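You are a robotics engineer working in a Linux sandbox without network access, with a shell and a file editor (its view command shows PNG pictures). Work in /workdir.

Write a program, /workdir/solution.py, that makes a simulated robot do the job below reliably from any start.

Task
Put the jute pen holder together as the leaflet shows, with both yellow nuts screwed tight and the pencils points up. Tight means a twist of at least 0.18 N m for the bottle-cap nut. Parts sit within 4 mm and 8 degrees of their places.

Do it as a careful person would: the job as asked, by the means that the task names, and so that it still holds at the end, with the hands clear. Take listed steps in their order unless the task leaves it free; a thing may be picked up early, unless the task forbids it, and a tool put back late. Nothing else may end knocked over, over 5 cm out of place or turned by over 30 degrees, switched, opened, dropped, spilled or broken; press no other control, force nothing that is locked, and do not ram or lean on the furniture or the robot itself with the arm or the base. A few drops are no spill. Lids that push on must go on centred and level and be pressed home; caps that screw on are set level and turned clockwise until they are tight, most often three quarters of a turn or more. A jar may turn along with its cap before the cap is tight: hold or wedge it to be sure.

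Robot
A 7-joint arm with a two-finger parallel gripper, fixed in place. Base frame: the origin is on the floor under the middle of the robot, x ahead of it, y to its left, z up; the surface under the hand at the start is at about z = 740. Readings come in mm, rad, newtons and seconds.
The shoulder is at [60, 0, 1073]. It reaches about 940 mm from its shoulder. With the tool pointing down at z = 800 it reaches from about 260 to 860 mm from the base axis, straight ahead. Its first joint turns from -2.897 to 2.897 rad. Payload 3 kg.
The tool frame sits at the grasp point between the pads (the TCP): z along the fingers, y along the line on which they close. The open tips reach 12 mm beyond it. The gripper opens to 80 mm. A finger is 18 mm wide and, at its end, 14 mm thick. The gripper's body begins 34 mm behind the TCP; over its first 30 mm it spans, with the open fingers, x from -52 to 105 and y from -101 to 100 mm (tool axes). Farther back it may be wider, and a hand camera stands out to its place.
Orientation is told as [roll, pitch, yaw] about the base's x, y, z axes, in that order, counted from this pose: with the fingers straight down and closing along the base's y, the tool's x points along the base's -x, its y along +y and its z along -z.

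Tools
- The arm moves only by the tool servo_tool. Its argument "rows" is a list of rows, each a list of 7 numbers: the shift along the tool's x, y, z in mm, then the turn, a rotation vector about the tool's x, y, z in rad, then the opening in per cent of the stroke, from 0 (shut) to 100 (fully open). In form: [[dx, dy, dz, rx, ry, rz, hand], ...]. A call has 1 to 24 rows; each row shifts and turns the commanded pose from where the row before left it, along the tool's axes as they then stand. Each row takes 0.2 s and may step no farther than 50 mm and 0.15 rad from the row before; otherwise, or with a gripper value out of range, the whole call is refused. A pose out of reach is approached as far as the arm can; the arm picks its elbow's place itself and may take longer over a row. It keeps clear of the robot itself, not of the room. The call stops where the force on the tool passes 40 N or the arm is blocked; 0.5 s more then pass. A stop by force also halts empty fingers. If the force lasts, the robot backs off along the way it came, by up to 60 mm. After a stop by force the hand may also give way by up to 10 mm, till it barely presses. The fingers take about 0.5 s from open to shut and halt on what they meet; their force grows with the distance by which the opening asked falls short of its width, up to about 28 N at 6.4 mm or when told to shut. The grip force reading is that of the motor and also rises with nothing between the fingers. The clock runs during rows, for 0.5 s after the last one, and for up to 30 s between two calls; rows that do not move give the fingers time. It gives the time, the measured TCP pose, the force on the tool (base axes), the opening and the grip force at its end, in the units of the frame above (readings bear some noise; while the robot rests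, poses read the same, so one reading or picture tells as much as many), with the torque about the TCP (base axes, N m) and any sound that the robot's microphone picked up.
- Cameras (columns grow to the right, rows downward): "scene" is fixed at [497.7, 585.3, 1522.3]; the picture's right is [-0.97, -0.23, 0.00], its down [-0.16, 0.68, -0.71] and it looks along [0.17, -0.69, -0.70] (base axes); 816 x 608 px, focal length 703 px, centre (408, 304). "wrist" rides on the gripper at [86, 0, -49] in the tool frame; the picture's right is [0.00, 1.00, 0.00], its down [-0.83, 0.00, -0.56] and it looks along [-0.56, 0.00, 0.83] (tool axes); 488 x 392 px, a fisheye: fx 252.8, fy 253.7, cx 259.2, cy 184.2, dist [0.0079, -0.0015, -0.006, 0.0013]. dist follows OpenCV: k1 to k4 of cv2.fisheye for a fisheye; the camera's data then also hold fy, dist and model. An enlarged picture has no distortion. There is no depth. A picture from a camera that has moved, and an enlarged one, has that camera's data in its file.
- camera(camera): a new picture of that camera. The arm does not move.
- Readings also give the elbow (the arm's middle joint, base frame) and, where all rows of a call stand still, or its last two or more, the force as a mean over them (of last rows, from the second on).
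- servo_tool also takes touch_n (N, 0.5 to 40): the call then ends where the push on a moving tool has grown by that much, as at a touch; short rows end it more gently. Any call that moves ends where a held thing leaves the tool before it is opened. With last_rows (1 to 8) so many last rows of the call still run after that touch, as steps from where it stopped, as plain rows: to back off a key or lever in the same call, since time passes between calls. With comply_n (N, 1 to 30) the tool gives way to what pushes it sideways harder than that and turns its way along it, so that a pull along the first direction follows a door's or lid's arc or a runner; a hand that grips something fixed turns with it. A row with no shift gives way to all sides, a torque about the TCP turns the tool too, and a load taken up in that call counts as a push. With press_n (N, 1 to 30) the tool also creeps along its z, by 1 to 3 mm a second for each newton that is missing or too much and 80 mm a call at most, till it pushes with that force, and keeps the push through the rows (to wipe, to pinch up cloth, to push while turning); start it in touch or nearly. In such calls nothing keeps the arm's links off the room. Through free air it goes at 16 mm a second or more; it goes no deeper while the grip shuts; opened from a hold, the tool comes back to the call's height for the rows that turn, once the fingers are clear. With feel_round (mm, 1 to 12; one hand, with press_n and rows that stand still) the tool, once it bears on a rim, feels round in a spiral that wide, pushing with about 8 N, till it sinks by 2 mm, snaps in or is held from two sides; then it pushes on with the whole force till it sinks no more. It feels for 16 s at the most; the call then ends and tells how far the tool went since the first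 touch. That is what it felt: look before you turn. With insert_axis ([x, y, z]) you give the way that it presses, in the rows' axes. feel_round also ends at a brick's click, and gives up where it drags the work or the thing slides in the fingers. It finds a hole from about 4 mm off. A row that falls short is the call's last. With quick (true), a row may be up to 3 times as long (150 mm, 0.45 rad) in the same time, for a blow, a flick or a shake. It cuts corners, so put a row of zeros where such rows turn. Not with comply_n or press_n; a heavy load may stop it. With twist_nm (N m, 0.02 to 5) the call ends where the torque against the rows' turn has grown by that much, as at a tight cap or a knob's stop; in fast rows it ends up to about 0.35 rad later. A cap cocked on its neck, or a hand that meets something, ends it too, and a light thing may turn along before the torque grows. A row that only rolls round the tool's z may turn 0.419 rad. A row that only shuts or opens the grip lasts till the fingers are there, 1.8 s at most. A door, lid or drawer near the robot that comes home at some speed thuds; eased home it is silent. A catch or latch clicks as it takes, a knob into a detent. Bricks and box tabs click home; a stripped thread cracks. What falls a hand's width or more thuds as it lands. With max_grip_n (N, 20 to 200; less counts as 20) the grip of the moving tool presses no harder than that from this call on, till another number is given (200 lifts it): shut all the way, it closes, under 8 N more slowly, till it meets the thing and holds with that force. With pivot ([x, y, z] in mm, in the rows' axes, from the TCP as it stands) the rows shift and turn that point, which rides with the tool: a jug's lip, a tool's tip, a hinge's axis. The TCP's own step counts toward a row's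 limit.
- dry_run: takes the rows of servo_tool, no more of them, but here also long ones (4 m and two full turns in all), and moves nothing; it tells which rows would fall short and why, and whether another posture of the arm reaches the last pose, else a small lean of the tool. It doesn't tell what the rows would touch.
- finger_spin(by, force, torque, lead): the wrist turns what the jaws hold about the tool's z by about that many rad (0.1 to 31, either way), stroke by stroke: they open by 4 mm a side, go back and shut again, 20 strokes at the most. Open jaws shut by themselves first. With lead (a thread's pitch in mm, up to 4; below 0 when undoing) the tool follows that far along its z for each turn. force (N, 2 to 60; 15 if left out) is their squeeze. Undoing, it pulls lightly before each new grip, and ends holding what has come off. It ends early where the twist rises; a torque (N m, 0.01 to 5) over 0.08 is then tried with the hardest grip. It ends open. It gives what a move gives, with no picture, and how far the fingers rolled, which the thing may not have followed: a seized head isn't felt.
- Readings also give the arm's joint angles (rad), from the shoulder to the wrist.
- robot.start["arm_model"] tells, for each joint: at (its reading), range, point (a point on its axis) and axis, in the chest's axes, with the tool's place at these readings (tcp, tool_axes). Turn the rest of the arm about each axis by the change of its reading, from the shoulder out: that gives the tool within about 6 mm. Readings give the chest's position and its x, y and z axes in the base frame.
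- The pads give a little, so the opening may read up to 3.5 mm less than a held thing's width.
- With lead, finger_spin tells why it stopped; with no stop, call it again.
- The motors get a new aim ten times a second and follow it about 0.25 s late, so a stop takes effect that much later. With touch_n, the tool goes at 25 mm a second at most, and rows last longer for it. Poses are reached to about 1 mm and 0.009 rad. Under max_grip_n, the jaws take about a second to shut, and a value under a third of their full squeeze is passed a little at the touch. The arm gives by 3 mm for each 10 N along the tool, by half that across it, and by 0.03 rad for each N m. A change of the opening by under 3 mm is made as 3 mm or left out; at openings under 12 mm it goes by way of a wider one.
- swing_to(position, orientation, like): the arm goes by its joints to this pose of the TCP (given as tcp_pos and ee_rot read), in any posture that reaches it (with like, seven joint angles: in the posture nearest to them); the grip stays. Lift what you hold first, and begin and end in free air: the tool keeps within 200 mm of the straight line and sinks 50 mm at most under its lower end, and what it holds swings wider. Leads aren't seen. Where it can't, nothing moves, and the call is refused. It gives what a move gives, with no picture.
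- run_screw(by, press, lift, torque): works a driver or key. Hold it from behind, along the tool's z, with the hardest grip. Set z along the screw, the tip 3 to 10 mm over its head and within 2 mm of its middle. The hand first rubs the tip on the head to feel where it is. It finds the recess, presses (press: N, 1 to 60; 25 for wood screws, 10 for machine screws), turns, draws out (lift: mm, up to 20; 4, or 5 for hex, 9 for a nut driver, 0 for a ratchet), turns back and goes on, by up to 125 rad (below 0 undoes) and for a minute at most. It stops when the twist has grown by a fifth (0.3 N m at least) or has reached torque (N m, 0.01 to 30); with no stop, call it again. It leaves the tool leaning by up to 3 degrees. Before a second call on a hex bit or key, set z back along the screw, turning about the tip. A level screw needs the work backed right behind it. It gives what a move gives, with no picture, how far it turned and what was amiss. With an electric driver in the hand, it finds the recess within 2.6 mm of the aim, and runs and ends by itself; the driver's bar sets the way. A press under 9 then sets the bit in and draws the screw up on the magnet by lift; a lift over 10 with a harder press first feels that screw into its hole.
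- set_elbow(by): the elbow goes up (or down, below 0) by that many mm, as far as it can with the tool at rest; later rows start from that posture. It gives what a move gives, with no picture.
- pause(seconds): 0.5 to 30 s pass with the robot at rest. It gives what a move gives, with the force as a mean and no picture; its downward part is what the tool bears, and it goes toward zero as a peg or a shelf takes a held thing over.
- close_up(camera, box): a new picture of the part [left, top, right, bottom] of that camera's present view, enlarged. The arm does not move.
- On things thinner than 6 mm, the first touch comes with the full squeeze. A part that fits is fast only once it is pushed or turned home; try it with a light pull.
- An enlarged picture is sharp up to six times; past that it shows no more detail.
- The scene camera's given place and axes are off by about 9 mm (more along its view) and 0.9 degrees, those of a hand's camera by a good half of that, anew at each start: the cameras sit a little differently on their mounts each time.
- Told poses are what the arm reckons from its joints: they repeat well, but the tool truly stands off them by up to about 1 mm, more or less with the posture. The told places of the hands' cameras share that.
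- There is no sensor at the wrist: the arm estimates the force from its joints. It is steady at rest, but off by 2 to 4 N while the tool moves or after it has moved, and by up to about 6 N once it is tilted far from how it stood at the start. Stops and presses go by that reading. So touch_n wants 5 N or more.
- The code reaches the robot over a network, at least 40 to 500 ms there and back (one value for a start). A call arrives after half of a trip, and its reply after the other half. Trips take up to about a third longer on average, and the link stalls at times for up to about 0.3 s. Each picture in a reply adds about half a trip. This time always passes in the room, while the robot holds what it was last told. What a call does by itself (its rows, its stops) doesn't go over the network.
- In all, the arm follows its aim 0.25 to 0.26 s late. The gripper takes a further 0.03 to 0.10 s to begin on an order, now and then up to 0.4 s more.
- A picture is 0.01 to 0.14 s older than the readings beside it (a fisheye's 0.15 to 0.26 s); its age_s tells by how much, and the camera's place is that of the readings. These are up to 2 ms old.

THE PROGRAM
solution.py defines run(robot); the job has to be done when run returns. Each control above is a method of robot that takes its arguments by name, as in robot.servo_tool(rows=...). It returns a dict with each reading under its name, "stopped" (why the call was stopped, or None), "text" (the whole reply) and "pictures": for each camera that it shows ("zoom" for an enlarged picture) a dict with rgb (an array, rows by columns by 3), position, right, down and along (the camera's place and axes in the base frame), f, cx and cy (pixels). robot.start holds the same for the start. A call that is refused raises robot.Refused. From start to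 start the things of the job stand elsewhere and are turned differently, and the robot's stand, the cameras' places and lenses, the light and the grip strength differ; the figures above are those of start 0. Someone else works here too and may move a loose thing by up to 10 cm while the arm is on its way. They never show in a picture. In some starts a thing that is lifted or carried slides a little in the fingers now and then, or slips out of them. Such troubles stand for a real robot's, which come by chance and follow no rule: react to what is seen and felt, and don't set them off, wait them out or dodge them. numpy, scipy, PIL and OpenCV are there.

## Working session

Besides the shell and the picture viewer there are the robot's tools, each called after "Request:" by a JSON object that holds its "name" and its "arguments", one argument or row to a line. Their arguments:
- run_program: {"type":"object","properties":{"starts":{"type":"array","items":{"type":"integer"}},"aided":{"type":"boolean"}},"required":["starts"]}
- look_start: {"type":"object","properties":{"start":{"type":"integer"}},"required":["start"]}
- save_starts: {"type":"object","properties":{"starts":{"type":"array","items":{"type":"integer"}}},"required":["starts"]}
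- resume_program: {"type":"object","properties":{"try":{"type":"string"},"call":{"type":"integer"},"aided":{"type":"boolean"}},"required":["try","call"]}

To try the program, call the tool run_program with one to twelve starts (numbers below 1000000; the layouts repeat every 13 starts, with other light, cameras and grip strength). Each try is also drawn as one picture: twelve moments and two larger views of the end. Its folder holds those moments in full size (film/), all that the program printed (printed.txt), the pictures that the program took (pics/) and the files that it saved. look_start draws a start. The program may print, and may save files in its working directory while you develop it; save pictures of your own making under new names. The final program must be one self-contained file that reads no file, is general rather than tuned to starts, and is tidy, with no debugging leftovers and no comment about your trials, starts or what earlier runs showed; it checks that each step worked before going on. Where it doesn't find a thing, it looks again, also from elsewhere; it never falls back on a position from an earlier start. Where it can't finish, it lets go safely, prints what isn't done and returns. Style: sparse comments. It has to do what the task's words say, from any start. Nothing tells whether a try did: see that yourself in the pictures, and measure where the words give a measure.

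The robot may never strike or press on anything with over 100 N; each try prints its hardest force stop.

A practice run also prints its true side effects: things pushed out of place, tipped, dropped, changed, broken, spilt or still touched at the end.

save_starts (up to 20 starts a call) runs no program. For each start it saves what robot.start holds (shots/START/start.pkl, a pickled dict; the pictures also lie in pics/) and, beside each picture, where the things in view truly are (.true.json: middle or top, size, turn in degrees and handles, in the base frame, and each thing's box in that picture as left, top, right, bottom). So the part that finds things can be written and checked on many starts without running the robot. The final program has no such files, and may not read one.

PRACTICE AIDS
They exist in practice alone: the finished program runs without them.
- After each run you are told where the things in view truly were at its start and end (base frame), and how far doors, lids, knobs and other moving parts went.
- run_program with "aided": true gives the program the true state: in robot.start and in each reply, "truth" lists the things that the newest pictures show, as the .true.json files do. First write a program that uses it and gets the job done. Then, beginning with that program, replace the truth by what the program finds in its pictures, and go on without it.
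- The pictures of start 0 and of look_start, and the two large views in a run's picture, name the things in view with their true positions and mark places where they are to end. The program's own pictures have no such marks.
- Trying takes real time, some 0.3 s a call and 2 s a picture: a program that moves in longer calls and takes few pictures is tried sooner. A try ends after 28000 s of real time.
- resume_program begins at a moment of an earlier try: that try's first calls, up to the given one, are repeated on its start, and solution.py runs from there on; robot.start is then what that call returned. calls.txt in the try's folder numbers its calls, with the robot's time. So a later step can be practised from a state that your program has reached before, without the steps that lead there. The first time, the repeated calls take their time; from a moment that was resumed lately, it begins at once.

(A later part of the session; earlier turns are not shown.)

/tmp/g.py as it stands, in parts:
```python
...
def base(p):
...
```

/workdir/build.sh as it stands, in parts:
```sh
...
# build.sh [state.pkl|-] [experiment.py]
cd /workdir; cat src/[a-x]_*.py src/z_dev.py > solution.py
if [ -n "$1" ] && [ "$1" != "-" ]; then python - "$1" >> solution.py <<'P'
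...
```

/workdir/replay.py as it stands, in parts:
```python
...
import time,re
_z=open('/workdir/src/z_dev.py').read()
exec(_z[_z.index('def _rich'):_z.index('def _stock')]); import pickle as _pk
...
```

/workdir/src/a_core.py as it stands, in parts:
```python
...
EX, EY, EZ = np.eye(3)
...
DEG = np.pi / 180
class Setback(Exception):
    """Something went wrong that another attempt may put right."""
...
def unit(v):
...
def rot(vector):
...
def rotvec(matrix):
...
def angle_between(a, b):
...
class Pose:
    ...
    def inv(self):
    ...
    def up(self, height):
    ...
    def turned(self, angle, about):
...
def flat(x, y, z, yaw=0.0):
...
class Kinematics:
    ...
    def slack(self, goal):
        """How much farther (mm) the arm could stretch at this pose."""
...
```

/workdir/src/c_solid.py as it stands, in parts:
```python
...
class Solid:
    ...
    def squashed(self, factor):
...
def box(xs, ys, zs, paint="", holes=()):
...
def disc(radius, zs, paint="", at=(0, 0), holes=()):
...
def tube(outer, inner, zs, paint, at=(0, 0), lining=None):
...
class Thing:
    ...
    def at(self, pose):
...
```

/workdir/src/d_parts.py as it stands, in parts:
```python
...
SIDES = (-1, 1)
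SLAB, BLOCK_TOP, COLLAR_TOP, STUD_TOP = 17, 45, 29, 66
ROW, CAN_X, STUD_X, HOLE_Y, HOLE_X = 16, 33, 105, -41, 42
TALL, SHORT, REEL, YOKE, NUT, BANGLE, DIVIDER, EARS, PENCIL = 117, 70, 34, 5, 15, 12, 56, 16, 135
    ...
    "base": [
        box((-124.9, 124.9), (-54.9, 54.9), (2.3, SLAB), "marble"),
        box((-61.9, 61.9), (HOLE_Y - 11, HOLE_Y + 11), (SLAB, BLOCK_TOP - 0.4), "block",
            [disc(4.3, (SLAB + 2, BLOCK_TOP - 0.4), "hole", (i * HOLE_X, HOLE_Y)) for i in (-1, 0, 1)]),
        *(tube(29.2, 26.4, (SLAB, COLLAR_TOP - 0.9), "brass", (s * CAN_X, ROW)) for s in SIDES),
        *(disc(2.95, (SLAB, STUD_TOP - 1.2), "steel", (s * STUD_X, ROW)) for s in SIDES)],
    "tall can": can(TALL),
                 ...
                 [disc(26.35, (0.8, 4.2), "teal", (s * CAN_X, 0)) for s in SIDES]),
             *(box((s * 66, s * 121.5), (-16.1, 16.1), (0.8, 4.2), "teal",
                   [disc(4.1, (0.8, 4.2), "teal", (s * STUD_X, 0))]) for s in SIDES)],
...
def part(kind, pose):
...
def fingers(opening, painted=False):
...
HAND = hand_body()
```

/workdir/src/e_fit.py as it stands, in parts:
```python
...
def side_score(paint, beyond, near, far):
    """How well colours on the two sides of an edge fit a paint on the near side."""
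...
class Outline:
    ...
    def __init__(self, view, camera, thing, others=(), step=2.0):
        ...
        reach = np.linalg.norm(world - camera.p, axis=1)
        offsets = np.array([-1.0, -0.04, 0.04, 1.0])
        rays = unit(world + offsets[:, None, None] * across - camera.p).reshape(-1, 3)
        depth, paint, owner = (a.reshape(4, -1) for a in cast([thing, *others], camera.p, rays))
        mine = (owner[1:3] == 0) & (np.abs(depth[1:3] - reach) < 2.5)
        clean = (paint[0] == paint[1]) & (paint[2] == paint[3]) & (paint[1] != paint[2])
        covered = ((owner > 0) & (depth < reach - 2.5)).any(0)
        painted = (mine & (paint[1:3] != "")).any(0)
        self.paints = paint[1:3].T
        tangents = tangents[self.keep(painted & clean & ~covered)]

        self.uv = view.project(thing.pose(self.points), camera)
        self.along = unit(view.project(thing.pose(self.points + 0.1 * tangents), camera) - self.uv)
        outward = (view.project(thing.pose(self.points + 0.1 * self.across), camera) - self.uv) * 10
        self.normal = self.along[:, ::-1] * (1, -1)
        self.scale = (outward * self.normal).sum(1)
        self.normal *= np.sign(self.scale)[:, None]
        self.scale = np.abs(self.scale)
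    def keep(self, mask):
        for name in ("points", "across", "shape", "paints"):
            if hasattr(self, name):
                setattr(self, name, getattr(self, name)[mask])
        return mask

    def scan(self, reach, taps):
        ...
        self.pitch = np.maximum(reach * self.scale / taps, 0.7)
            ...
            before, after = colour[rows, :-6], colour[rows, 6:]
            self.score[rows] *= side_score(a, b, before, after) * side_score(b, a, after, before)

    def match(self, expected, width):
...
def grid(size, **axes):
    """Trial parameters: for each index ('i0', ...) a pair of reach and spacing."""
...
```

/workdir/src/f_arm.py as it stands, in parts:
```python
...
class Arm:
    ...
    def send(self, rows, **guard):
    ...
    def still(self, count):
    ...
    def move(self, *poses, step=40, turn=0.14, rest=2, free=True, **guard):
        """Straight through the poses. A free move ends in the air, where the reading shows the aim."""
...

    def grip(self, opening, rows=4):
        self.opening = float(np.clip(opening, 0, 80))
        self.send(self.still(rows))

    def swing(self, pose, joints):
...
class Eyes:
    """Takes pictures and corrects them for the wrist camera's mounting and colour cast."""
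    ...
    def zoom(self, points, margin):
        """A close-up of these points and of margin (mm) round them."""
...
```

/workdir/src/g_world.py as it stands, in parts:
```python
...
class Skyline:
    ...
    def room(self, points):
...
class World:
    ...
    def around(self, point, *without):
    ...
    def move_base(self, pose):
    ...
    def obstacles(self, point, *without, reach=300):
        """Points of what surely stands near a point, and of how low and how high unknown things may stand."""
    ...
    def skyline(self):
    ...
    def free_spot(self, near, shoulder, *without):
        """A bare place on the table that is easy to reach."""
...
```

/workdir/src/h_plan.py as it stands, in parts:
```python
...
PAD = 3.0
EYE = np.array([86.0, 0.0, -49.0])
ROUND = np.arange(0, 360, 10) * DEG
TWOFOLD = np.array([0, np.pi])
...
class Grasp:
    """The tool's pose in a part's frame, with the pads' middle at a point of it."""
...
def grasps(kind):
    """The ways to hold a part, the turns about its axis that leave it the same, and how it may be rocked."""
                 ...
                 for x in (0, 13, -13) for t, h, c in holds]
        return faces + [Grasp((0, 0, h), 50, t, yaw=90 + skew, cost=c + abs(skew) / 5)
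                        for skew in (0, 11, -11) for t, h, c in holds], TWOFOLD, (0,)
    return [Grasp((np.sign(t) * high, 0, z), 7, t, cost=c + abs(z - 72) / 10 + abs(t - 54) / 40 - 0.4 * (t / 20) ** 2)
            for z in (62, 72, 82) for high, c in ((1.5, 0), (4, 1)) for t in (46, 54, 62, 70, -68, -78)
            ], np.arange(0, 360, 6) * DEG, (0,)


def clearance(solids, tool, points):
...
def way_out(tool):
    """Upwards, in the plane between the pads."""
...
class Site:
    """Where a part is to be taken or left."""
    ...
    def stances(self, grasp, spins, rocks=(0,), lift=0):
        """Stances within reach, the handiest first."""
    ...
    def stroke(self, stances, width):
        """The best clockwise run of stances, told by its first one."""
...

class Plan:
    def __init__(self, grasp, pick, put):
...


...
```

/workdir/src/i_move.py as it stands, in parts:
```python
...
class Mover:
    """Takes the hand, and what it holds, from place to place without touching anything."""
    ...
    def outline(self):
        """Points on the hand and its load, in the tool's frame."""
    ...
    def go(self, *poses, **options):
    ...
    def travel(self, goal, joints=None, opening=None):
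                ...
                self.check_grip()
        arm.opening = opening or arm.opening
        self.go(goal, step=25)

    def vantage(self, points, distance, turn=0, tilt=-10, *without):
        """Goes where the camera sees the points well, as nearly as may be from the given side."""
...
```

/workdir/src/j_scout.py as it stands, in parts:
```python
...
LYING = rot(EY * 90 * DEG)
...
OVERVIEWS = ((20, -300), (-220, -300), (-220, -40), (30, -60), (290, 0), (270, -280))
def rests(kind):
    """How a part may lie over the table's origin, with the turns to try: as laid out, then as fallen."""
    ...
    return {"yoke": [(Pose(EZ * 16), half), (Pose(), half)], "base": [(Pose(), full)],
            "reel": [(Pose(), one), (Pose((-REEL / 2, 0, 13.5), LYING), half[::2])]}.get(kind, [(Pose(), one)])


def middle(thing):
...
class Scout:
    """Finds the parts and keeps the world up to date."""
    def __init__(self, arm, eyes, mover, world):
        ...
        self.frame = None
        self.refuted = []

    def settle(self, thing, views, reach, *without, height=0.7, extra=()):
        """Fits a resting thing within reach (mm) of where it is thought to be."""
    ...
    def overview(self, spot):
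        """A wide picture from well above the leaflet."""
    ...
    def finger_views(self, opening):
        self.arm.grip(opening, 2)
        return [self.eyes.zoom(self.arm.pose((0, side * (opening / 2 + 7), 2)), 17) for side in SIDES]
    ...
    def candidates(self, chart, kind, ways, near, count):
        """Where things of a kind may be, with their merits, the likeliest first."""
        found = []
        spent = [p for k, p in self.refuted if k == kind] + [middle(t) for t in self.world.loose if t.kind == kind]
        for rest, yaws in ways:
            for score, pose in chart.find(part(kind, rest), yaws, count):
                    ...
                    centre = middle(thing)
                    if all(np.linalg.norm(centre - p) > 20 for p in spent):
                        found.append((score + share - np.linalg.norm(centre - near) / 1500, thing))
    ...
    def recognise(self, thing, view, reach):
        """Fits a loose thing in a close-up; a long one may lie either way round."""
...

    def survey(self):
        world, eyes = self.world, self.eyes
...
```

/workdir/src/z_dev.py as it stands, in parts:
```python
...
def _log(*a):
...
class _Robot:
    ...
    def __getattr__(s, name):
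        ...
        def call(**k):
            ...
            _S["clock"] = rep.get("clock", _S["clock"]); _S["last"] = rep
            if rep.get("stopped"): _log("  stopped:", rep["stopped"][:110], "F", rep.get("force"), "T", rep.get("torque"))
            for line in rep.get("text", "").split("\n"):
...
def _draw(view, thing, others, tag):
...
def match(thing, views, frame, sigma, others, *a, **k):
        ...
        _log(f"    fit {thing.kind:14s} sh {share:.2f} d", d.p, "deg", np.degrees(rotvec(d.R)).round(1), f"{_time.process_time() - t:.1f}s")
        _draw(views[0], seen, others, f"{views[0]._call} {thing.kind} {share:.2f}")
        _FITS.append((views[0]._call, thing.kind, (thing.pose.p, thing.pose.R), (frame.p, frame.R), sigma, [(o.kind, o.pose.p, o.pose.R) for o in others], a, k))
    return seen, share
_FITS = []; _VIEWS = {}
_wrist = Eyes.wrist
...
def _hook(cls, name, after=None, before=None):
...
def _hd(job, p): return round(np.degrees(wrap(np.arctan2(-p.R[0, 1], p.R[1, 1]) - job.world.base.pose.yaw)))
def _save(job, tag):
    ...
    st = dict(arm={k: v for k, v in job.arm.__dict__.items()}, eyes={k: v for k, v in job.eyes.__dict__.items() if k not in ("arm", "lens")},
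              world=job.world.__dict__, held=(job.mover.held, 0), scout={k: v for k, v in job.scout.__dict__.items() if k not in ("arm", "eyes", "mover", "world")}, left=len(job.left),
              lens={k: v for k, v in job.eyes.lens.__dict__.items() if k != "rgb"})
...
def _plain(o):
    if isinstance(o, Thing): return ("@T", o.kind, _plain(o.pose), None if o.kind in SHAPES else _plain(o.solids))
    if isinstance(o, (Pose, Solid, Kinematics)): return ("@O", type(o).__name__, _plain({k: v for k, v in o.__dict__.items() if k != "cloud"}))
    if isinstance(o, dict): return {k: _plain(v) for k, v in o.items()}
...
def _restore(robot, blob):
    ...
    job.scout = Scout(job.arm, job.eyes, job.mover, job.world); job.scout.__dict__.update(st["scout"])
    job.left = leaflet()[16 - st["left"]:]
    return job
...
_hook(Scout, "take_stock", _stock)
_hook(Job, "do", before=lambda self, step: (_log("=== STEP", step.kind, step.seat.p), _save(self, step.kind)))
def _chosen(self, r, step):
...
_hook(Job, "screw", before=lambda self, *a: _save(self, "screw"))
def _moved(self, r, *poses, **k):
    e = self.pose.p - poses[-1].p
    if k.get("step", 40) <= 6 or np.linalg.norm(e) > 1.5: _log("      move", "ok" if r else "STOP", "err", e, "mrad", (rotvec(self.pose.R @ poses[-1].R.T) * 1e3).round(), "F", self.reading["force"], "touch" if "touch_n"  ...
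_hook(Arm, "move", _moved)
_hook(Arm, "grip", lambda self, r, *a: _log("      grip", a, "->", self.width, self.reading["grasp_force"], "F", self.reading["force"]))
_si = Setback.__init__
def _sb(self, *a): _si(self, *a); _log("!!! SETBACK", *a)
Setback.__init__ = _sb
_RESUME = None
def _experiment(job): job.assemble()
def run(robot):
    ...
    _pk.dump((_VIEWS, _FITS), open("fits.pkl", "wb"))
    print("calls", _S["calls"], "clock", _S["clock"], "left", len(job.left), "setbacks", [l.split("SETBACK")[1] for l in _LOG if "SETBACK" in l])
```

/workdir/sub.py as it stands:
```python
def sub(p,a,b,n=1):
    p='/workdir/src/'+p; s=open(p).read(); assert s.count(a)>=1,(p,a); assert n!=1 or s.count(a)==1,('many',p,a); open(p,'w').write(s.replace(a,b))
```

View /workdir/v/a.png

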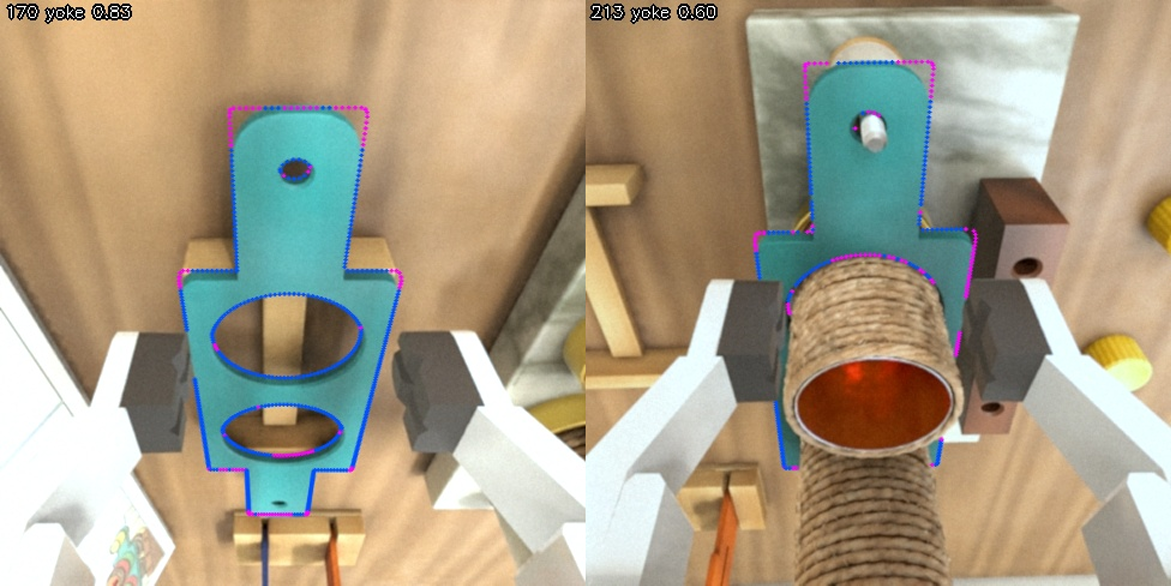

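```bash
cd /workdir && cp -r src src_bak1 && python - <<'E'
from sub import sub
sub('d_parts.py','SLAB, BLOCK_TOP, COLLAR_TOP, STUD_TOP = 17, 45, 29, 66','SLAB, BLOCK_TOP, COLLAR_TOP, STUD_TOP = 18, 46, 30, 66')
sub('d_parts.py','''        box((-124.9, 124.9), (-54.9, 54.9), (2.3, SLAB), "marble"),
        box((-61.9, 61.9), (HOLE_Y - 11, HOLE_Y + 11), (SLAB, BLOCK_TOP - 0.4), "block",
            [disc(4.3, (SLAB + 2, BLOCK_TOP - 0.4), "hole", (i * HOLE_X, HOLE_Y)) for i in (-1, 0, 1)]),
        *(tube(29.2, 26.4, (SLAB, COLLAR_TOP - 0.9), "brass", (s * CAN_X, ROW)) for s in SIDES),
        *(disc(2.95, (SLAB, STUD_TOP - 1.2), "steel", (s * STUD_X, ROW)) for s in SIDES)],''',
'''        box((-124.9, 124.9), (-54.9, 54.9), (3, SLAB - 0.3), "marble"),
        box((-61.9, 61.9), (HOLE_Y - 11, HOLE_Y + 11), (SLAB - 0.3, BLOCK_TOP - 0.7), "block",
            [disc(4.3, (SLAB + 2, BLOCK_TOP - 0.7), "hole", (i * HOLE_X, HOLE_Y)) for i in (-1, 0, 1)]),
        *(tube(29.2, 26.4, (SLAB - 0.3, COLLAR_TOP - 1.2), "brass", (s * CAN_X, ROW)) for s in SIDES),
        *(disc(2.95, (SLAB - 0.3, STUD_TOP - 0.5), "steel", (s * STUD_X, ROW)) for s in SIDES)],''')
sub('d_parts.py','s * 121.5','s * 121')
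sub('e_fit.py','''        self.paints = paint[1:3].T
''','''        self.paints, self.foreign = paint[1:3].T, owner[1:3].T > 0
''')
sub('e_fit.py','("points", "across", "shape", "paints")','("points", "across", "shape", "paints", "foreign")')
sub('e_fit.py','''            self.score[rows] *= side_score(a, b, before, after) * side_score(b, a, after, before)
''','''            for side, fits in enumerate((side_score(a, b, before, after), side_score(b, a, after, before))):
                self.score[rows] *= np.maximum(fits, 0.35 * self.foreign[rows, side, None])
''')
sub('f_arm.py','''        self.opening = float(np.clip(opening, 0, 80))
        self.send(self.still(rows))
''','''        wider, self.opening = opening > self.width, float(np.clip(opening, 0, 80))
        self.send(self.still(2))
        if wider:
            self.aim = self.pose
''')
sub('f_arm.py','def grip(self, opening, rows=4):','def grip(self, opening):')
sub('i_move.py','arm.opening = opening or arm.opening','arm.opening = arm.opening if self.held else opening or arm.opening')
s=open('src/h_plan.py').read()
s=s[:s.index('class Plan:')]+'''class Target(Site):
    """Where a part is to be left. Where the hand cannot follow it down, it may drop by so much."""

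    def __init__(self, kin, world, thing, pose, host=None, drop=0):
        super().__init__(kin, world, thing, pose, (4, 3), 60)
        self.host, self.drop = host, drop

    def lift(self, grasp):
        if not self.host:
            return self.drop
        points = self.host.points()
        for lift in range(0, self.drop + 1, 2):
            tool = self.pose.up(lift) * grasp.pose
            if clearance(HAND, tool, points) > 2.5 and clearance(fingers(grasp.width), tool, points) > 1:
                return lift
        return None

    def stance(self, grasp, limit=60):
        lift = self.lift(grasp)
        if lift is None:
            return None
        put = self.best(self.stances(grasp, grasps(self.thing.kind)[1], lift=lift), grasp.width, limit - 0.12 * lift)
        if put:
            put.lift, put.cost = lift, put.cost + 0.12 * lift
        return put


def plan_move(thing, target):
    """The best grasp for taking a part to a target, with the stance to take it in, or None."""
    family, spins, rocks = grasps(thing.kind)
    here = Site(target.kin, target.world, thing, thing.pose, (7, 5, 3), 50)
    own = part(thing.kind, Pose()).points()
    best, limit = None, 40
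    for grasp in sorted(family, key=lambda g: g.cost):
        if grasp.cost < limit and clearance(HAND, grasp.pose, own) >= 2:
            pick = here.best(here.stances(grasp, spins, rocks), grasp.width, limit - grasp.cost)
            put = pick and target.stance(grasp, limit - grasp.cost - pick.cost)
            if put:
                best, limit = (grasp, pick), grasp.cost + pick.cost + put.cost
    return best


def plan_strokes(kin, world, nut, seat):
    """The stance that allows the longest turns of a nut in its seat, or None."""
    site = Site(kin, world, nut, seat, (4, 3), 60)
    options = [(grasp, site.stroke(site.stances(grasp, ROUND), grasp.width))
               for grasp in grasps("nut")[0] if grasp.cost < 5.5]
    options = [(grasp.cost + stance.cost, stance) for grasp, stance in options if stance]
    return min(options, key=lambda option: option[0], default=(0, None))[1]
'''
open('src/h_plan.py','w').write(s)
sub('h_plan.py','''        return faces + [Grasp((0, 0, h), 50, t, yaw=90 + skew, cost=c + abs(skew) / 5)
                        for skew in (0, 11, -11) for t, h, c in holds], TWOFOLD, (0,)''',
'''        edges = [Grasp((0, 0, h), 50, t, yaw=90 + skew, cost=c + abs(skew) / 5)
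                 for skew in (0, 11, -11) for t, h, c in holds]
        lying = [Grasp((0, np.sign(t) * 12.3, DIVIDER - 6), 50, t, yaw=90, cost=5) for t in (46, 60, -46, -60)]
        return faces + edges + lying, TWOFOLD, (0,)''')
sub('h_plan.py','for high, c in ((1.5, 0), (4, 1))','for high, c in ((1.5, 0), (4, 1), (10.7, 6))')
sub('j_scout.py','self.arm.grip(opening, 2)','self.arm.grip(opening)')
sub('j_scout.py','''        self.refuted = []
''','''        self.sure = 0.5
''')
sub('j_scout.py','''        spent = [p for k, p in self.refuted if k == kind] + [middle(t) for t in self.world.loose if t.kind == kind]
''','''        spent = [middle(thing) for thing in self.world.things() if thing.kind == kind]
''')
sub('j_scout.py','if all(np.linalg.norm(centre - p) > 20 for p in spent):','if kind == "base" or all(np.linalg.norm((centre - p)[:2]) > 20 for p in spent):')
sub('j_scout.py','''    def survey(self):''','''    def confirm(self, guesses):
        """Goes to look at a place closely; takes the guess that fits best into the world, if one fits."""
        world, points = self.world, guesses[0].points()[::20]
        world.loose.append(guesses[0])
        try:
            self.mover.vantage(points, 190, 0, 0, guesses[0])
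        except Setback:
            return False
        finally:
            world.loose.pop()
        view = self.eyes.zoom(points, 28)
        seen, share = max((self.recognise(guess, view, 14) for guess in guesses), key=lambda pair: pair[1])
        if share > self.sure:
            world.loose.append(seen)
            places = np.column_stack([world.clutter, np.full(len(world.clutter), world.table)])
            world.clutter = world.clutter[seen.distance(places) > 16]
        return share > self.sure

    def search(self, kind, near):
        """Looks for a missing part from more and more places."""
        near = np.r_[near[:2], self.world.table]
        spots = sorted((self.frame((u, v, 0)) for u, v in OVERVIEWS), key=lambda spot: np.linalg.norm(spot - near))
        views, tried = [], []
        for spot in (near, *spots):
            views += self.overview(spot)
            if not views:
                continue
            chart = self.chart(views[-3:], spot, 330)
            found = [thing for merit, thing in self.candidates(chart, kind, rests(kind), near, 3) if merit > 0.45]
            for centre in map(middle, found[:3]):
                if all(np.linalg.norm(centre - other) > 15 for other in tried):
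                    tried.append(centre)
                    if self.confirm([thing for thing in found if np.linalg.norm(middle(thing) - centre) < 45]):
                        return
        raise Setback(f"the {kind} is not to be found")

    def find_base(self):
        world = self.world
        views = self.overview(world.base.pose.p)
        chart = self.chart(views, world.base.pose.p, 280, world.base, *world.fitted)
        found = views and self.candidates(chart, "base", rests("base"), world.base.pose.p, 2)
        if not found:
            raise Setback("the base is not to be found")
        world.move_base(found[0][1].pose)
        points = world.base.points()[::100]
        self.mover.vantage(points, 245, 0, 0, world.base, *world.fitted)
        self.locate_base(self.eyes.zoom(points, 20), 14)

    def locate_base(self, view, reach, *extra):
        """Refines the base's place; tells whether it was seen."""
        seen, share = self.settle(self.world.base, [view], reach, extra=extra)
        if share > 0.35:
            self.world.move_base(flat(*seen.pose.p[:2], self.world.table, seen.pose.yaw))
        return share > 0.35

    def survey(self):''')
E
cat > src/k_job.py <<'E'


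# ---------------------------------------------------------------- the leaflet's steps

class Step:
    """A part, its seat on the base, and the heights at which it must pass something on its way down."""

    def __init__(self, kind, seat, gates=(), play=1.3, host=None, drop=0, screw=False):
        self.kind, self.seat, self.gates = kind, seat, gates
        self.play, self.host, self.drop, self.screw = play, host, drop, screw
        self.turned = 0.0

    def __str__(self):
        return ("tighten the " if self.screw else "fit the ") + self.kind


def leaflet():
    tall, short = SLAB + TALL, SLAB + SHORT
    yoke, cross = SLAB + REEL, short + EARS - DIVIDER
    cans = {"tall can": (-CAN_X, tall), "short can": (CAN_X, short)}
    steps = [Step(kind, flat(cans[kind][0], ROW, SLAB), [(COLLAR_TOP, "base")]) for kind in ("short can", "tall can")]
    steps += [Step("reel", flat(s * STUD_X, ROW, SLAB), [(STUD_TOP, "base")], 1.0) for s in SIDES]
    steps += [Step("yoke", flat(0, ROW, yoke), [(tall, "tall can"), (short, "short can"), (STUD_TOP, "base")], 1.1)]
    for s in SIDES[::-1]:
        steps += [Step("nut", flat(s * STUD_X, ROW, yoke + YOKE + THREAD), [(STUD_TOP, "base")], 1.1),
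                  Step("nut", flat(s * STUD_X, ROW, yoke + YOKE), screw=True)]
    for paint, host, layer in (("red", "tall can", 0), ("green", "short can", 0),
                               ("green", "tall can", 1), ("red", "short can", 1)):
        (u, top), height = cans[host], yoke + YOKE + layer * BANGLE
        steps.append(Step(paint + " bangle", flat(u, ROW, height), [(top, host)], 1.3, host, top - height - 14))
    steps.append(Step("orange divider", flat(CAN_X, ROW, cross), [(short, "short can")], 1.3, "short can", 10))
    steps.append(Step("blue divider", flat(CAN_X, ROW, cross, np.pi / 2),
                      [(cross + DIVIDER, "orange divider"), (cross + DIVIDER / 2, "orange divider")],
                      0.8, "short can", 10))
    return steps + [Step(paint + " pencil", flat(i * HOLE_X, HOLE_Y, SLAB + 2), [(BLOCK_TOP, "base")], 1.0)
                    for i, paint in ((-1, "red"), (0, "yellow"), (1, "blue"))]


THREAD, PITCH = 3.0, 1.0
TWIST = 0.33
SQUEEZE = 14
# sideways tries at a gate, in units of the play: towards the camera and across
NUDGES = ((0, 0), (1, 0), (-1, 0), (2, 0), (-2, 0), (0, 1), (0, -1), (3, 0), (-3, 0))


class Job:
    def __init__(self, robot):
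        self.arm = Arm(robot)
        self.eyes = Eyes(self.arm)
        self.world = World(740.0)
        self.mover = Mover(self.arm, self.eyes, self.world)
        self.scout = Scout(self.arm, self.eyes, self.mover, self.world)
        self.left = leaflet()
        self.surveyed = False
        self.grasp = None   # how the held part was taken
        self.chances = 0    # tries left with this grip
        self.astray = None  # a part whose place is in doubt

    def fitted(self, kind):
        return next((thing for thing in self.world.things(*self.world.loose) if thing.kind == kind), None)

    def target(self, thing, step):
        return Target(self.arm.kin, self.world, thing, self.world.base.pose * step.seat,
                      self.fitted(step.host), step.drop)

    def stopovers(self, thing):
        """Where a part can be left to get a better grip on it: upright if possible, else lying."""
        world, kind = self.world, thing.kind
        spot = Pose(world.base.pose.inv()(world.free_spot(thing.pose.p, self.arm.kin.shoulder, thing)))
        quarters = [flat(0, 0, 0, k * np.pi / 2) for k in range(4)]
        if kind.endswith("divider"):
            top = SLAB + TALL
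            return [Step(kind, flat(-CAN_X, ROW, top + EARS - DIVIDER, yaw * DEG), [(top, "tall can")], 1.3,
                         "tall can", 10) for yaw in (0, 90, 45, 135)]
        if kind == "yoke":
            return [Step(kind, world.base.pose.inv() * self.scout.frame.up(16))]
        if kind.endswith("pencil"):
            return [Step(kind, spot * turn * rests(kind)[1][0], drop=drop) for drop in (6, 10) for turn in quarters]
        return [Step(kind, spot)] + [Step(kind, spot * turn * lying, drop=4)
                                     for lying, _ in rests(kind)[1:2] for turn in quarters]

    # ------------------------------------------------------------ taking

    def choose(self, things, step):
        """A part with a grasp and a stance to take it in, and whether it can go straight to its seat."""
        for thing in sorted(things, key=lambda t: np.linalg.norm(t.pose.p - self.arm.kin.shoulder)):
            plan = plan_move(thing, self.target(thing, step))
            if plan and (sum(p.cost for p in plan) < 11 or step.kind == "yoke" or step.kind.endswith("pencil")):
                return thing, *plan, True
        for stopover in self.stopovers(thing):
            plan = plan_move(thing, self.target(thing, stopover))
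            if plan:
                return thing, *plan, False
        raise Setback(f"the {step.kind} cannot be gripped where it is")

    def hover(self, thing, stance):
        """Goes over a part and looks at it. Gives the pose to grip it in, or None if it is not there."""
        tips = stance.pose([(x, y * stance.opening / 2, 12) for x in (-9, 9) for y in SIDES])[:, 2].min()
        rise = way_out(stance.pose) * (thing.points()[:, 2].max() + 32 - tips)
        self.mover.travel(stance.pose.moved(rise), stance.joints, stance.opening)
        seen, share = self.scout.recognise(thing, self.eyes.zoom(thing.points()[::20], 22), 10)
        if share < self.scout.sure:
            return None
        before, thing.pose = thing.pose, seen.pose
        return thing.pose * before.inv() * stance.pose

    def descend(self, pose):
        arm, out = self.arm, way_out(pose)
        self.mover.go(pose.moved(out * ((arm.pose.p - pose.p) @ out - 18)), step=9, rest=1)
        if not arm.move(pose, step=4, touch_n=8) and np.linalg.norm(arm.pose.p - pose.p) > 3:
            raise Setback("the hand met something on its way down")

    def close_on(self, width):
        arm, opening = self.arm, self.arm.opening
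        arm.grip(width - SQUEEZE)
        if not arm.gripping or arm.width > width + 4:
            arm.grip(opening)
            raise Setback("the grip missed")

    def withdraw(self, height):
        start = self.arm.aim
        self.mover.go(start.moved(way_out(start) * 20), step=7, rest=0)
        self.mover.go(start.moved(way_out(start) * height), step=15)

    def sideways(self, thing, tool):
        """The shift that brings a gripped part out from under whatever overhangs it."""
        own = thing.points()
        hard = self.world.obstacles(thing.pose.p, thing)[0]
        top = own[:, 2].max()
        above, beside = cKDTree(hard[hard[:, 2] > top + 1, :2]), hard[hard[:, 2] < top + 2]
        if top > self.world.table + 16 or above.query(own[:, :2])[0].min() > 3:
            return np.zeros(3)
        ways = [rot(EZ * angle) @ EX for angle in ROUND]
        for distance in range(3, 100, 3):
            ways = [way for way in ways if thing.distance(beside - way * distance).min() > 1.5
                    and clearance(HAND + fingers(self.arm.width), tool.moved(way * distance), hard) > 1.5]
            for way in ways:
                if above.query((own + way * distance)[:, :2])[0].min() > 5:
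                    return way * distance
        return np.zeros(3)

    def take(self, thing, grasp, pose):
        arm, height = self.arm, (self.arm.pose.p - pose.p) @ way_out(pose)
        self.descend(pose)
        off = pose.inv()(arm.pose.p) * (1, 0, 1)
        self.close_on(grasp.width)
        shift = self.sideways(thing, pose)
        self.world.loose.remove(thing)
        self.grasp, self.mover.held = grasp, thing.at(Pose(-off) * grasp.pose.inv())
        if shift.any():
            self.mover.go(arm.pose.up(1), pose.moved(shift + EZ), step=5)
        self.withdraw(height)

    def fetch(self, step):
        things = [thing for thing in self.world.loose if thing.kind == step.kind]
        if not things:
            return self.scout.search(step.kind, self.scout.frame((0, -150, 0)))
        thing, grasp, stance, direct = self.choose(things, step)
        pose = self.hover(thing, stance)
        if pose is None:
            self.world.loose.remove(thing)
            self.astray = thing
        elif np.linalg.norm(pose.p - stance.pose.p) < 4 and angle_between(pose, stance.pose) < 0.06:
            self.chances = 3 if direct else 0
            self.take(thing, grasp, pose)

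    # ------------------------------------------------------------ fitting

    def in_hand(self):
        return self.mover.held.at(self.arm.pose * self.mover.held.pose)

    def look_in_hand(self, view, others):
        """Measures how the part sits between the fingers; it may have slid."""
        held = self.mover.held
        thing, pads = held.at(view.tool * held.pose), view.tool * Pose(EZ * PAD)
        if held.kind.endswith("can"):
            thing.solids = [solid.squashed(min(1, (view.width + 0.3) / 50)) for solid in held.solids]
        seen, share = match(thing, [view], pads, (2, 0.4, 2, 0.015, 0.05, 0.015), others,
                            grid(6, i0=(9, 1), i2=(9, 1), i4=(0.18, 0.02)), step=1.0)
        if share < 0.5:
            for turn in (0, 0.35, -0.35, 0.7, -0.7):
                guess = thing.at(pads * Pose(R=rot(EY * turn)) * pads.inv() * thing.pose)
                other, better = match(guess, [view], pads, (7, 1, 7, 0.1, 0.15, 0.1), others,
                                      grid(6, i0=(15, 1.5), i2=(15, 1.5), i4=(0.18, 0.03)), step=1.0)
                if better > share + 0.12:
                    seen, share = other, better
        if share < 0.25:
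            raise Setback(f"the {held.kind} does not sit in the hand as it should")
        held.pose = view.tool.inv() * seen.pose

    def look_at_load(self, focus, margin):
        """A close-up of the held part and of these points."""
        points = self.in_hand().points()
        points = points[points[:, 2] < max(self.arm.pose.p[2] + 12, points[:, 2].min() + 10)][::20]
        view = self.eyes.zoom(np.vstack([points, focus]), margin)
        self.look_in_hand(view, self.world.around(np.reshape(focus, (-1, 3)).mean(0)))
        return view

    def sight(self, step, gate):
        """Looks at the part and at what it has to pass; gives the latter's offset from its place."""
        world, (height, name) = self.world, gate
        mate, focus = self.fitted(name), world.base.pose((*step.seat.p[:2], height))
        view = self.look_at_load(focus, 22)
        turn = 0.03 if name.endswith("divider") else 0.002
        seen, share = match(mate, [view], Pose(focus), (1.0, 1.0, 0.6, turn / 2, turn / 2, turn),
                            [self.in_hand(), *world.around(focus, mate)],
                            grid(6, i0=(3.5, 0.5), i1=(3.5, 0.5)), (1.5, 1.0, 0.8), 1.0)
        return ((seen.pose * mate.pose.inv())(focus) - focus) * (1, 1, 0) * (share > 0.25)

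    def tool_at(self, step, stance, height, offset=(0, 0, 0)):
        """The tool's pose that holds the part over its seat with its foot at that height above the table."""
        seat = (self.world.base.pose * step.seat).up(height - step.seat.p[2]).moved(offset)
        return seat * Pose(R=rot(EZ * stance.spin)) * self.mover.held.pose.inv()

    def foot(self):
        return self.in_hand().pose.p[2] - self.world.table

    def check_hold(self, stance):
        """The stance was chosen for a certain hold; it no longer fits once the part has slid far."""
        moved = self.mover.held.pose * self.grasp.pose
        if np.linalg.norm(moved.p) > 5 + stance.room / 3 or np.linalg.norm(rotvec(moved.R)) > 0.16:
            raise Setback(f"the {self.mover.held.kind} has slid in the fingers")

    def pass_gate(self, step, stance, gate, depth):
        """Brings the part through a gate; gives the offset at which it went."""
        mover, height = self.mover, gate[0]
        toward = unit((self.arm.pose(EYE) - self.in_hand().pose.p) * (1, 1, 0))
        for along, across in NUDGES:
            offset = self.sight(step, gate) + step.play * (along * toward + across * np.cross(EZ, toward))
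            self.check_hold(stance)
            for gap in (6, 3):
                if self.foot() > height + gap + 1 or gap == 3:
                    mover.go(self.tool_at(step, stance, height + gap, offset), step=6)
            before = mover.held.pose
            if mover.attempt(self.tool_at(step, stance, depth, offset), step=1.5, rest=1, touch_n=6):
                self.look_at_load(self.in_hand().pose.p, 15)
                if self.foot() < height - 3.2 and angle_between(before, mover.held.pose) < 0.035:
                    return offset
            mover.go(self.arm.pose.up(max(2, height + 9 - self.foot())), step=5)
        raise Setback(f"the {step.kind} does not pass the {gate[1]}")

    def lower(self, step, stance):
        """Brings the part from above into its seat, or as near to it as the hand can follow."""
        mover, offset, end = self.mover, np.zeros(3), step.seat.p[2] + stance.lift
        for gate in step.gates:
            if self.foot() > gate[0] + 20:
                mover.go(self.tool_at(step, stance, gate[0] + (15 if gate is step.gates[0] else 8), offset), step=6)
            offset = self.pass_gate(step, stance, gate, max(gate[0] - 7, end + 1))
        if self.foot() > end + 9:
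            mover.attempt(self.tool_at(step, stance, end + 4, offset), step=4, rest=0, touch_n=8)
        mover.attempt(self.tool_at(step, stance, end - (stance.lift == 0), offset), step=1.5, rest=1, touch_n=6)
        if self.foot() > end + 3.5:
            raise Setback(f"the {step.kind} sticks on its way down")

    def place(self, step, stance):
        """Takes the held part to a seat and lets it go there."""
        arm, mover, world = self.arm, self.mover, self.world
        entry = step.gates[0][0] if step.gates else step.seat.p[2] + stance.lift
        mover.travel(self.tool_at(step, stance, entry + 42), stance.joints)
        view = self.look_at_load(world.base.points()[::200] if step.gates else self.in_hand().pose.p, 10)
        if step.gates and not self.scout.locate_base(view, 8, self.in_hand()):
            self.scout.find_base()
            raise Setback("the base was not where it had been")
        self.check_hold(stance)
        self.lower(step, stance)
        top, mover.held = self.in_hand().points()[:, 2].max(), None
        thing = part(step.kind, world.base.pose * step.seat * Pose(R=rot(EZ * stance.spin)))
        arm.grip(max(stance.opening, 13))
        return thing, max(top + 35 - arm.pose.p[2], 45)

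    def deliver(self, step):
        """Takes the held part to its seat or, when this grip is spent, to a stopover."""
        thing = self.in_hand()
        self.grasp.pose, self.chances = self.mover.held.pose.inv(), self.chances - 1
        for leg in [step] * (self.chances >= 0) + self.stopovers(thing):
            stance = self.target(thing, leg).stance(self.grasp)
            if stance:
                thing, height = self.place(leg, stance)
                if leg is step:
                    self.astray = thing
                else:
                    self.world.loose.append(thing)
                return self.withdraw(height)
        self.chances = 1
        raise Setback(f"there is no way to put the {thing.kind} down")

    def inspect(self, thing):
        """Looks at a seat; gives the part as seen in or above it, or None."""
        centre = middle(thing)
        view = self.eyes.zoom(np.vstack([thing.points()[::20], centre + EZ * 20]), 15)
        others = self.world.around(centre, thing)
        seen, share = match(thing, [view], Pose(centre), (1.2, 1.2, 6, 0.04, 0.04, 0.04), others,
                            grid(6, i0=(2, 1), i1=(2, 1), i2=(8, 0.7)), step=1.0)
        return seen if share > self.scout.sure - 0.15 else None

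    def trace(self, step):
        """Finds out what has become of a part that is out of the hand; tells whether it is in its seat."""
        thing, near = part(step.kind, self.world.base.pose * step.seat), middle(self.astray)
        if np.linalg.norm((near - middle(thing))[:2]) < 50:
            for turn in (None, 0, 70):
                if turn is not None:
                    self.world.fitted.append(thing)
                    try:
                        self.mover.vantage(thing.points()[::20], 170, turn, 0, thing)
                    finally:
                        self.world.fitted.pop()
                seen = self.inspect(thing)
                if seen and np.linalg.norm(middle(seen) - middle(thing)) < 4 and angle_between(seen.pose, thing.pose) < 0.12:
                    self.world.fitted.append(thing)
                    self.astray = None
                    return True
            if seen:
                self.world.loose.append(seen)
                self.astray = None
                return False
        self.scout.search(step.kind, near)
        self.astray = None
        return False

    # ------------------------------------------------------------ screwing

    def tighten(self, step):
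        """Turns the last nut down its stud, stroke by stroke, till the twist stops it twice running."""
        arm, nut, seat = self.arm, self.world.fitted[-1], self.world.base.pose * step.seat
        stance = plan_strokes(arm.kin, self.world, nut, seat)
        if not stance:
            raise Setback("there is no room to turn the nut")
        stance.pose = nut.pose * seat.inv() * stance.pose
        home = self.hover(nut, stance)
        if home is None:
            self.scout.find_base()
            raise Setback("the nut is not to be seen on its stud")
        self.descend(home)
        stops, full = 0, THREAD / PITCH * 2 * np.pi

        def arc(start, end):
            return [home.turned(-a, nut.pose.p) for a in np.linspace(start, end, int(abs(end - start) / 0.13) + 2)]

        while stops < 2 and step.turned < 1.6 * full:
            self.mover.go(*arc(angle_between(home, arm.pose), 0))
            self.close_on(30)
            done = arm.move(*(pose.up(-1) for pose in arc(0, stance.stroke)), twist_nm=TWIST)
            angle, reason = angle_between(home, arm.pose), arm.reading["stopped"]
            arm.grip(stance.opening)
            if not done and "torque" not in reason:
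                raise Setback("the hand was blocked while turning the nut")
            stops = 0 if done else 1 + stops * (angle < 0.5)
            sunk = PITCH * min(angle, max(full - step.turned, 0)) / (2 * np.pi)
            step.turned, home, nut.pose = step.turned + angle, home.up(-sunk), nut.pose.up(-sunk)
        self.withdraw(50)
        seen = self.inspect(nut.at(Pose((*nut.pose.p[:2], seat.p[2]))))
        if step.turned < 0.6 * full or not seen or seen.pose.p[2] > seat.p[2] + 2.2:
            step.turned = min(step.turned, 1.3 * full)
            raise Setback("the nut is not down on the yoke")
        nut.pose = self.world.base.pose * step.seat
        return True

    # ------------------------------------------------------------ the whole job

    def do(self, step):
        """One attempt at a step; tells whether it is done."""
        if not self.surveyed:
            self.scout.survey()
            self.surveyed = True
        if step.screw:
            return self.tighten(step)
        if not self.mover.held and not self.astray:
            self.fetch(step)
        if self.mover.held:
            self.deliver(step)
        return bool(self.astray) and self.trace(step)

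    def recover(self):
        """Gets the hand clear after a setback, and notes a part that it has lost."""
        arm, mover = self.arm, self.mover
        if mover.held and not arm.gripping:
            self.astray, mover.held = self.in_hand(), None
            arm.grip(self.grasp.width + 8)
        points = arm.pose(mover.outline())
        rise = np.clip(25 - self.world.skyline().room(points), 0, 130)
        if rise > 1:
            arm.move(arm.pose.moved(way_out(arm.pose) * rise), step=5, touch_n=12)

    def assemble(self):
        while self.left:
            for attempt in range(14):
                self.scout.sure = max(0.5 - 0.04 * attempt, 0.33)
                try:
                    if self.do(self.left[0]):
                        break
                except (Setback, ValueError, self.arm.robot.Refused) as setback:
                    print(f"Trying to {self.left[0]}: {setback}.")
                    self.recover()
            else:
                return
            self.left.pop(0)

    def stand_back(self):
        """Puts down whatever is still in the hand, and lifts the hand clear."""
        arm = self.arm
        try:
            if self.mover.held:
                self.chances = 0
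                self.deliver(self.left[0])
        except (Setback, ValueError, arm.robot.Refused):
            arm.move(arm.pose.up(self.world.table - arm.pose.p[2]), step=5, touch_n=6)
            arm.grip(self.grasp.width + 14)
        arm.move(arm.pose.up(60), step=5, touch_n=12)


def run(robot):
    job = Job(robot)
    job.assemble()
    job.stand_back()
    print("Not done: " + ", ".join(map(str, job.left)) + "." if job.left else "The pen holder is assembled.")
E
python - <<'E'
import sys; sys.path.insert(0,'/workdir')
from sub import sub
sub('j_scout.py','''            "reel": [(Pose(), one), (Pose((-REEL / 2, 0, 13.5), LYING), half[::2])]}.get(kind, [(Pose(), one)])''',
'''            "reel": [(Pose(), one), (Pose((-REEL / 2, 0, 13.5), LYING), half[::2])],
            "nut": [(Pose(), one), (Pose((-NUT / 2, 0, 15), LYING), half[::2])]}.get(kind, [(Pose(), one)])''')
sub('z_dev.py','left=len(job.left),','left=len(job.left), own={k: v for k, v in job.__dict__.items() if k not in ("arm", "eyes", "world", "mover", "scout", "left")},')
sub('z_dev.py','job.left = leaflet()[16 - st["left"]:]','job.left = leaflet()[18 - st["left"]:]; job.__dict__.update(st["own"])')
sub('z_dev.py','(Pose, Solid, Kinematics)','(Pose, Solid, Kinematics, Grasp)')
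s=open('/workdir/src/z_dev.py').read()
a=s.index('_hook(Job, "do"'); b=s.index('def _moved')
s=s[:a]+'''_hook(Job, "do", before=lambda self, step: (_log("=== STEP", step, step.seat.p), self.surveyed and _save(self, step.kind)))
_hook(Scout, "survey", lambda self, r: (setattr(_S["job"], "surveyed", True), _save(_S["job"], "surveyed")))
def _chosen(self, r, things, step):
    th, g, p, direct = r
    _log(f"  plan{'' if direct else ' STOPOVER'} c{g.cost:.1f}+{p.cost:.1f} w{g.width} at", g.pose((0, 0, 3)).round(), f"tilt {np.degrees(np.arcsin(-g.pose.R[2, 0])):.0f} pick hd {_hd(self, p.pose)} roll {np.degrees(p.pose.R[2, 1]):.0f} op {p.opening} rm {p.room:.1f} slack {self.arm.kin.slack(p.pose):.0f}")
_hook(Job, "choose", _chosen)
_hook(Job, "place", before=lambda self, step, p: _log(f"  put seat {step.seat.p} c{p.cost:.1f} hd {_hd(self, p.pose)} op {p.opening} rm {p.room:.1f} lift {p.lift}"))
_hook(Job, "hover", before=lambda self, th, p: p.stroke and _log(f"  strokes c{p.cost:.1f} hd {_hd(self, p.pose)} tilt {np.degrees(np.arcsin(-p.pose.R[2, 0])):.0f} op {p.opening} rm {p.room:.1f} stroke {np.degrees(p.stroke):.0f}"))
_hook(Job, "take", lambda self, r, *a: _log("  taken width", self.arm.width))
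_hook(Job, "sideways", lambda self, r, *a: r.any() and _log("  sideways", r))
_hook(Job, "sight", lambda self, r, step, gate, **k: _log(f"  sight {gate} foot {self.foot():.1f} offset", r))
_hook(Job, "pass_gate", lambda self, r, *a: _log(f"  passed foot {self.foot():.1f}"))
_hook(Job, "lower", lambda self, r, *a: _log(f"  lowered foot {self.foot():.1f}", "F", self.arm.reading["force"]))
_hook(Job, "trace", lambda self, r, *a: _log("  traced", r))
_hook(Job, "tighten", lambda self, r, step: _log("  tight after", round(np.degrees(step.turned))))
_hook(Scout, "search", before=lambda self, *a: _log("  SEARCH", *a))
_hook(Scout, "candidates", lambda self, r, chart, kind, *a: _S["job"].surveyed and _log("    candidates", kind, [(round(m, 2), middle(t).round().tolist()) for m, t in r[:5]]))
'''+s[b:]
s=s.replace('''def _experiment(job): job.assemble()''','''def _experiment(job): job.assemble(); job.stand_back()''').replace('''        _experiment(job)''','''        _S["job"] = job; _experiment(job)''')
s=s.replace('''if k.get("step", 40) <= 6 or np.linalg.norm(e) > 1.5:''','''if "touch_n" in k or "twist_nm" in k or np.linalg.norm(e) > 2.2:''').replace('''"touch" if "touch_n" in k else "")''','''"touch" if "touch_n" in k else f"T {self.reading['torque']}" if "twist_nm" in k else "")''')
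s=s.replace('''_hook(Arm, "grip", lambda self, r, *a: _log(''','''_hook(Arm, "grip", lambda self, r, *a: _S["job"].left and not _S["job"].left[0].screw and _log(''')
s=s.replace('''            if rep.get("stopped"): _log("  stopped:", rep["stopped"][:110], "F", rep.get("force"), "T", rep.get("torque"))''','''            if rep.get("stopped") and "as was asked" not in rep["stopped"] and "torque grew" not in rep["stopped"]: _log("  stopped:", rep["stopped"][:150], "F", rep.get("force"), "T", rep.get("torque"))''')
s=s.replace('''        _draw(views[0], seen, others,''','''        for t in _S.get("last", {}).get("truth") or []:
            c = seen.pose(np.array(_MID[thing.kind])) if thing.kind in _MID else None
            if c is not None and np.linalg.norm(c - t["centre"]) < 14 and thing.kind.split()[-1] in t["name"]: _log("        truth err", c - t["centre"], "tilt", t["tilt"], "mine", round(np.degrees(seen.pose.lean), 1))
        _draw(views[0], seen, others,''')
s=s.replace('_FITS = [];','''_MID = {k: (0, 0, h / 2) for k, h in {"base": 66, "tall can": 117, "short can": 70, "reel": 34, "yoke": 5, "nut": 15, "red bangle": 12, "green bangle": 12, "orange divider": 56, "blue divider": 56, "red pencil": 135, "yellow pencil": 135, "blue pencil": 135}.items()}
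_FITS = [];''')
s=s.replace('''_log("!!! SETBACK", *a)''','''_log("!!! SETBACK", *a)
_hook(Job, "recover", before=lambda self: isinstance(_sys.exc_info()[1], Setback) or _log("!!! SETBACK (error)", _tb.format_exc()[-900:]))
import sys as _sys''')
s=s.replace('''[l.split("SETBACK")[1] for l in _LOG if "SETBACK" in l])''','''len([l for l in _LOG if "SETBACK" in l]))''')
open('/workdir/src/z_dev.py','w').write(s)
E
./build.sh; cat t_plan.py
```

```text
built
exec(open('/workdir/dev.py').read())
import time
ALL=pickle.load(open('layouts.pkl','rb'))
def goals(B):
    g=lambda u,v,z,yaw=0:B*flat(u,v,z,yaw)
    return [('short can',g(33,16,17),{}),('tall can',g(-33,16,17),{}),('reel',g(-105,16,17),{}),('reel',g(105,16,17),{}),('yoke',g(0,16,51),{}),
    ('nut',g(-105,16,56),dict(screw=True)),('nut',g(105,16,56),dict(screw=True)),
    ('red bangle',g(-33,16,56),dict(host=1,drop=60)),('green bangle',g(33,16,56),dict(host=0,drop=30)),('green bangle',g(-33,16,68),dict(host=1,drop=48)),('red bangle',g(33,16,68),dict(host=0,drop=12)),
    ('orange divider',g(33,16,47),dict(host=0,drop=10)),('blue divider',g(33,16,47,np.pi/2),dict(host=0,drop=10)),
    ('red pencil',g(-42,-41,19),{}),('yellow pencil',g(0,-41,19),{}),('blue pencil',g(42,-41,19),{})]
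def world_of(s):
    A=ALL[s]; P=[]
    for k,p,R in A['parts']:
        if not any(q.kind==k and np.linalg.norm(q.pose.p-p)<10 for q in P): P.append(part(k,Pose(p,R)))
    T=Pose(*A['T']); w=World(740); w.base=[p for p in P if p.kind=='base'][0]; w.loose=[p for p in P if p.kind!='base']
    w.fixed=[part('leaflet',Pose(*A['lf'])),part('cradle',T),part('divider rack',T*Pose((-205,-15.5,0))),part('pencil rack',T*Pose((217,-25,0)))]
    w.walls=[Thing('wall',[box((-402,-400),(-600,500),(0,600))],T)]
    return w,Kinematics(start(s))
def say(kind,rr,t,r,w,kin):
    if not r: return print(f"  {kind:15s} r{rr:.0f} {t:4.1f}s NO PLAN")
    g,a,b=r.grasp,r.pick,r.put; tilt=np.degrees(np.arcsin(-g.pose.R[2,0])); hd=lambda q:np.degrees(wrap(np.arctan2(-q.R[0,1],q.R[1,1])-w.base.pose.yaw))
    print(f"  {kind:15s} r{rr:.0f} {t:4.1f}s c{r.cost:4.1f} w{g.width} {np.round(g.pose((0,0,3))).astype(int)} t{tilt:.0f} |hd{hd(a.pose):4.0f} roll{np.degrees(a.pose.R[2,1]):3.0f} op{a.opening} rm{a.room:4.1f} sl{kin.slack(a.pose):3.0f} c{a.cost:.1f} |hd{hd(b.pose):4.0f} rm{b.room:4.1f} l{b.lift} c{b.cost:.1f}", np.degrees(b.stroke).round() or '')
if __name__=='__main__':
  lim=float(sys.argv[1])
  for s in map(int,sys.argv[2:]):
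    w,kin=world_of(s); print('layout',s)
    for kind,goal,o in goals(w.base.pose):
        o=dict(o)
        if 'host' in o: o['host']=w.fitted[o['host']]
        t=time.time(); c=[p for p in w.loose if p.kind==kind]
        if not c: w.fitted.append(part(kind,goal)); continue
        c.sort(key=lambda p:np.linalg.norm(p.pose.p[:2]-kin.shoulder[:2])); th=c[0]
        r=plan_move(kin,w,th,goal,**o); rr=np.linalg.norm(th.pose.p[:2]-kin.shoulder[:2])
        if not r or r.cost>lim: say(kind,rr,time.time()-t,r,w,kin)
        if not r or r.cost>14:
            t=time.time(); g2=w.base.pose*flat(-33,16,94) if 'divider' in kind else Pose([*(w.base.pose((200,-150,0))[:2]),740])
            say('   staged',rr,time.time()-t,plan_move(kin,w,th,g2,any_turn=True),w,kin)
        w.loose.remove(th); w.fitted.append(part(kind,goal))
```

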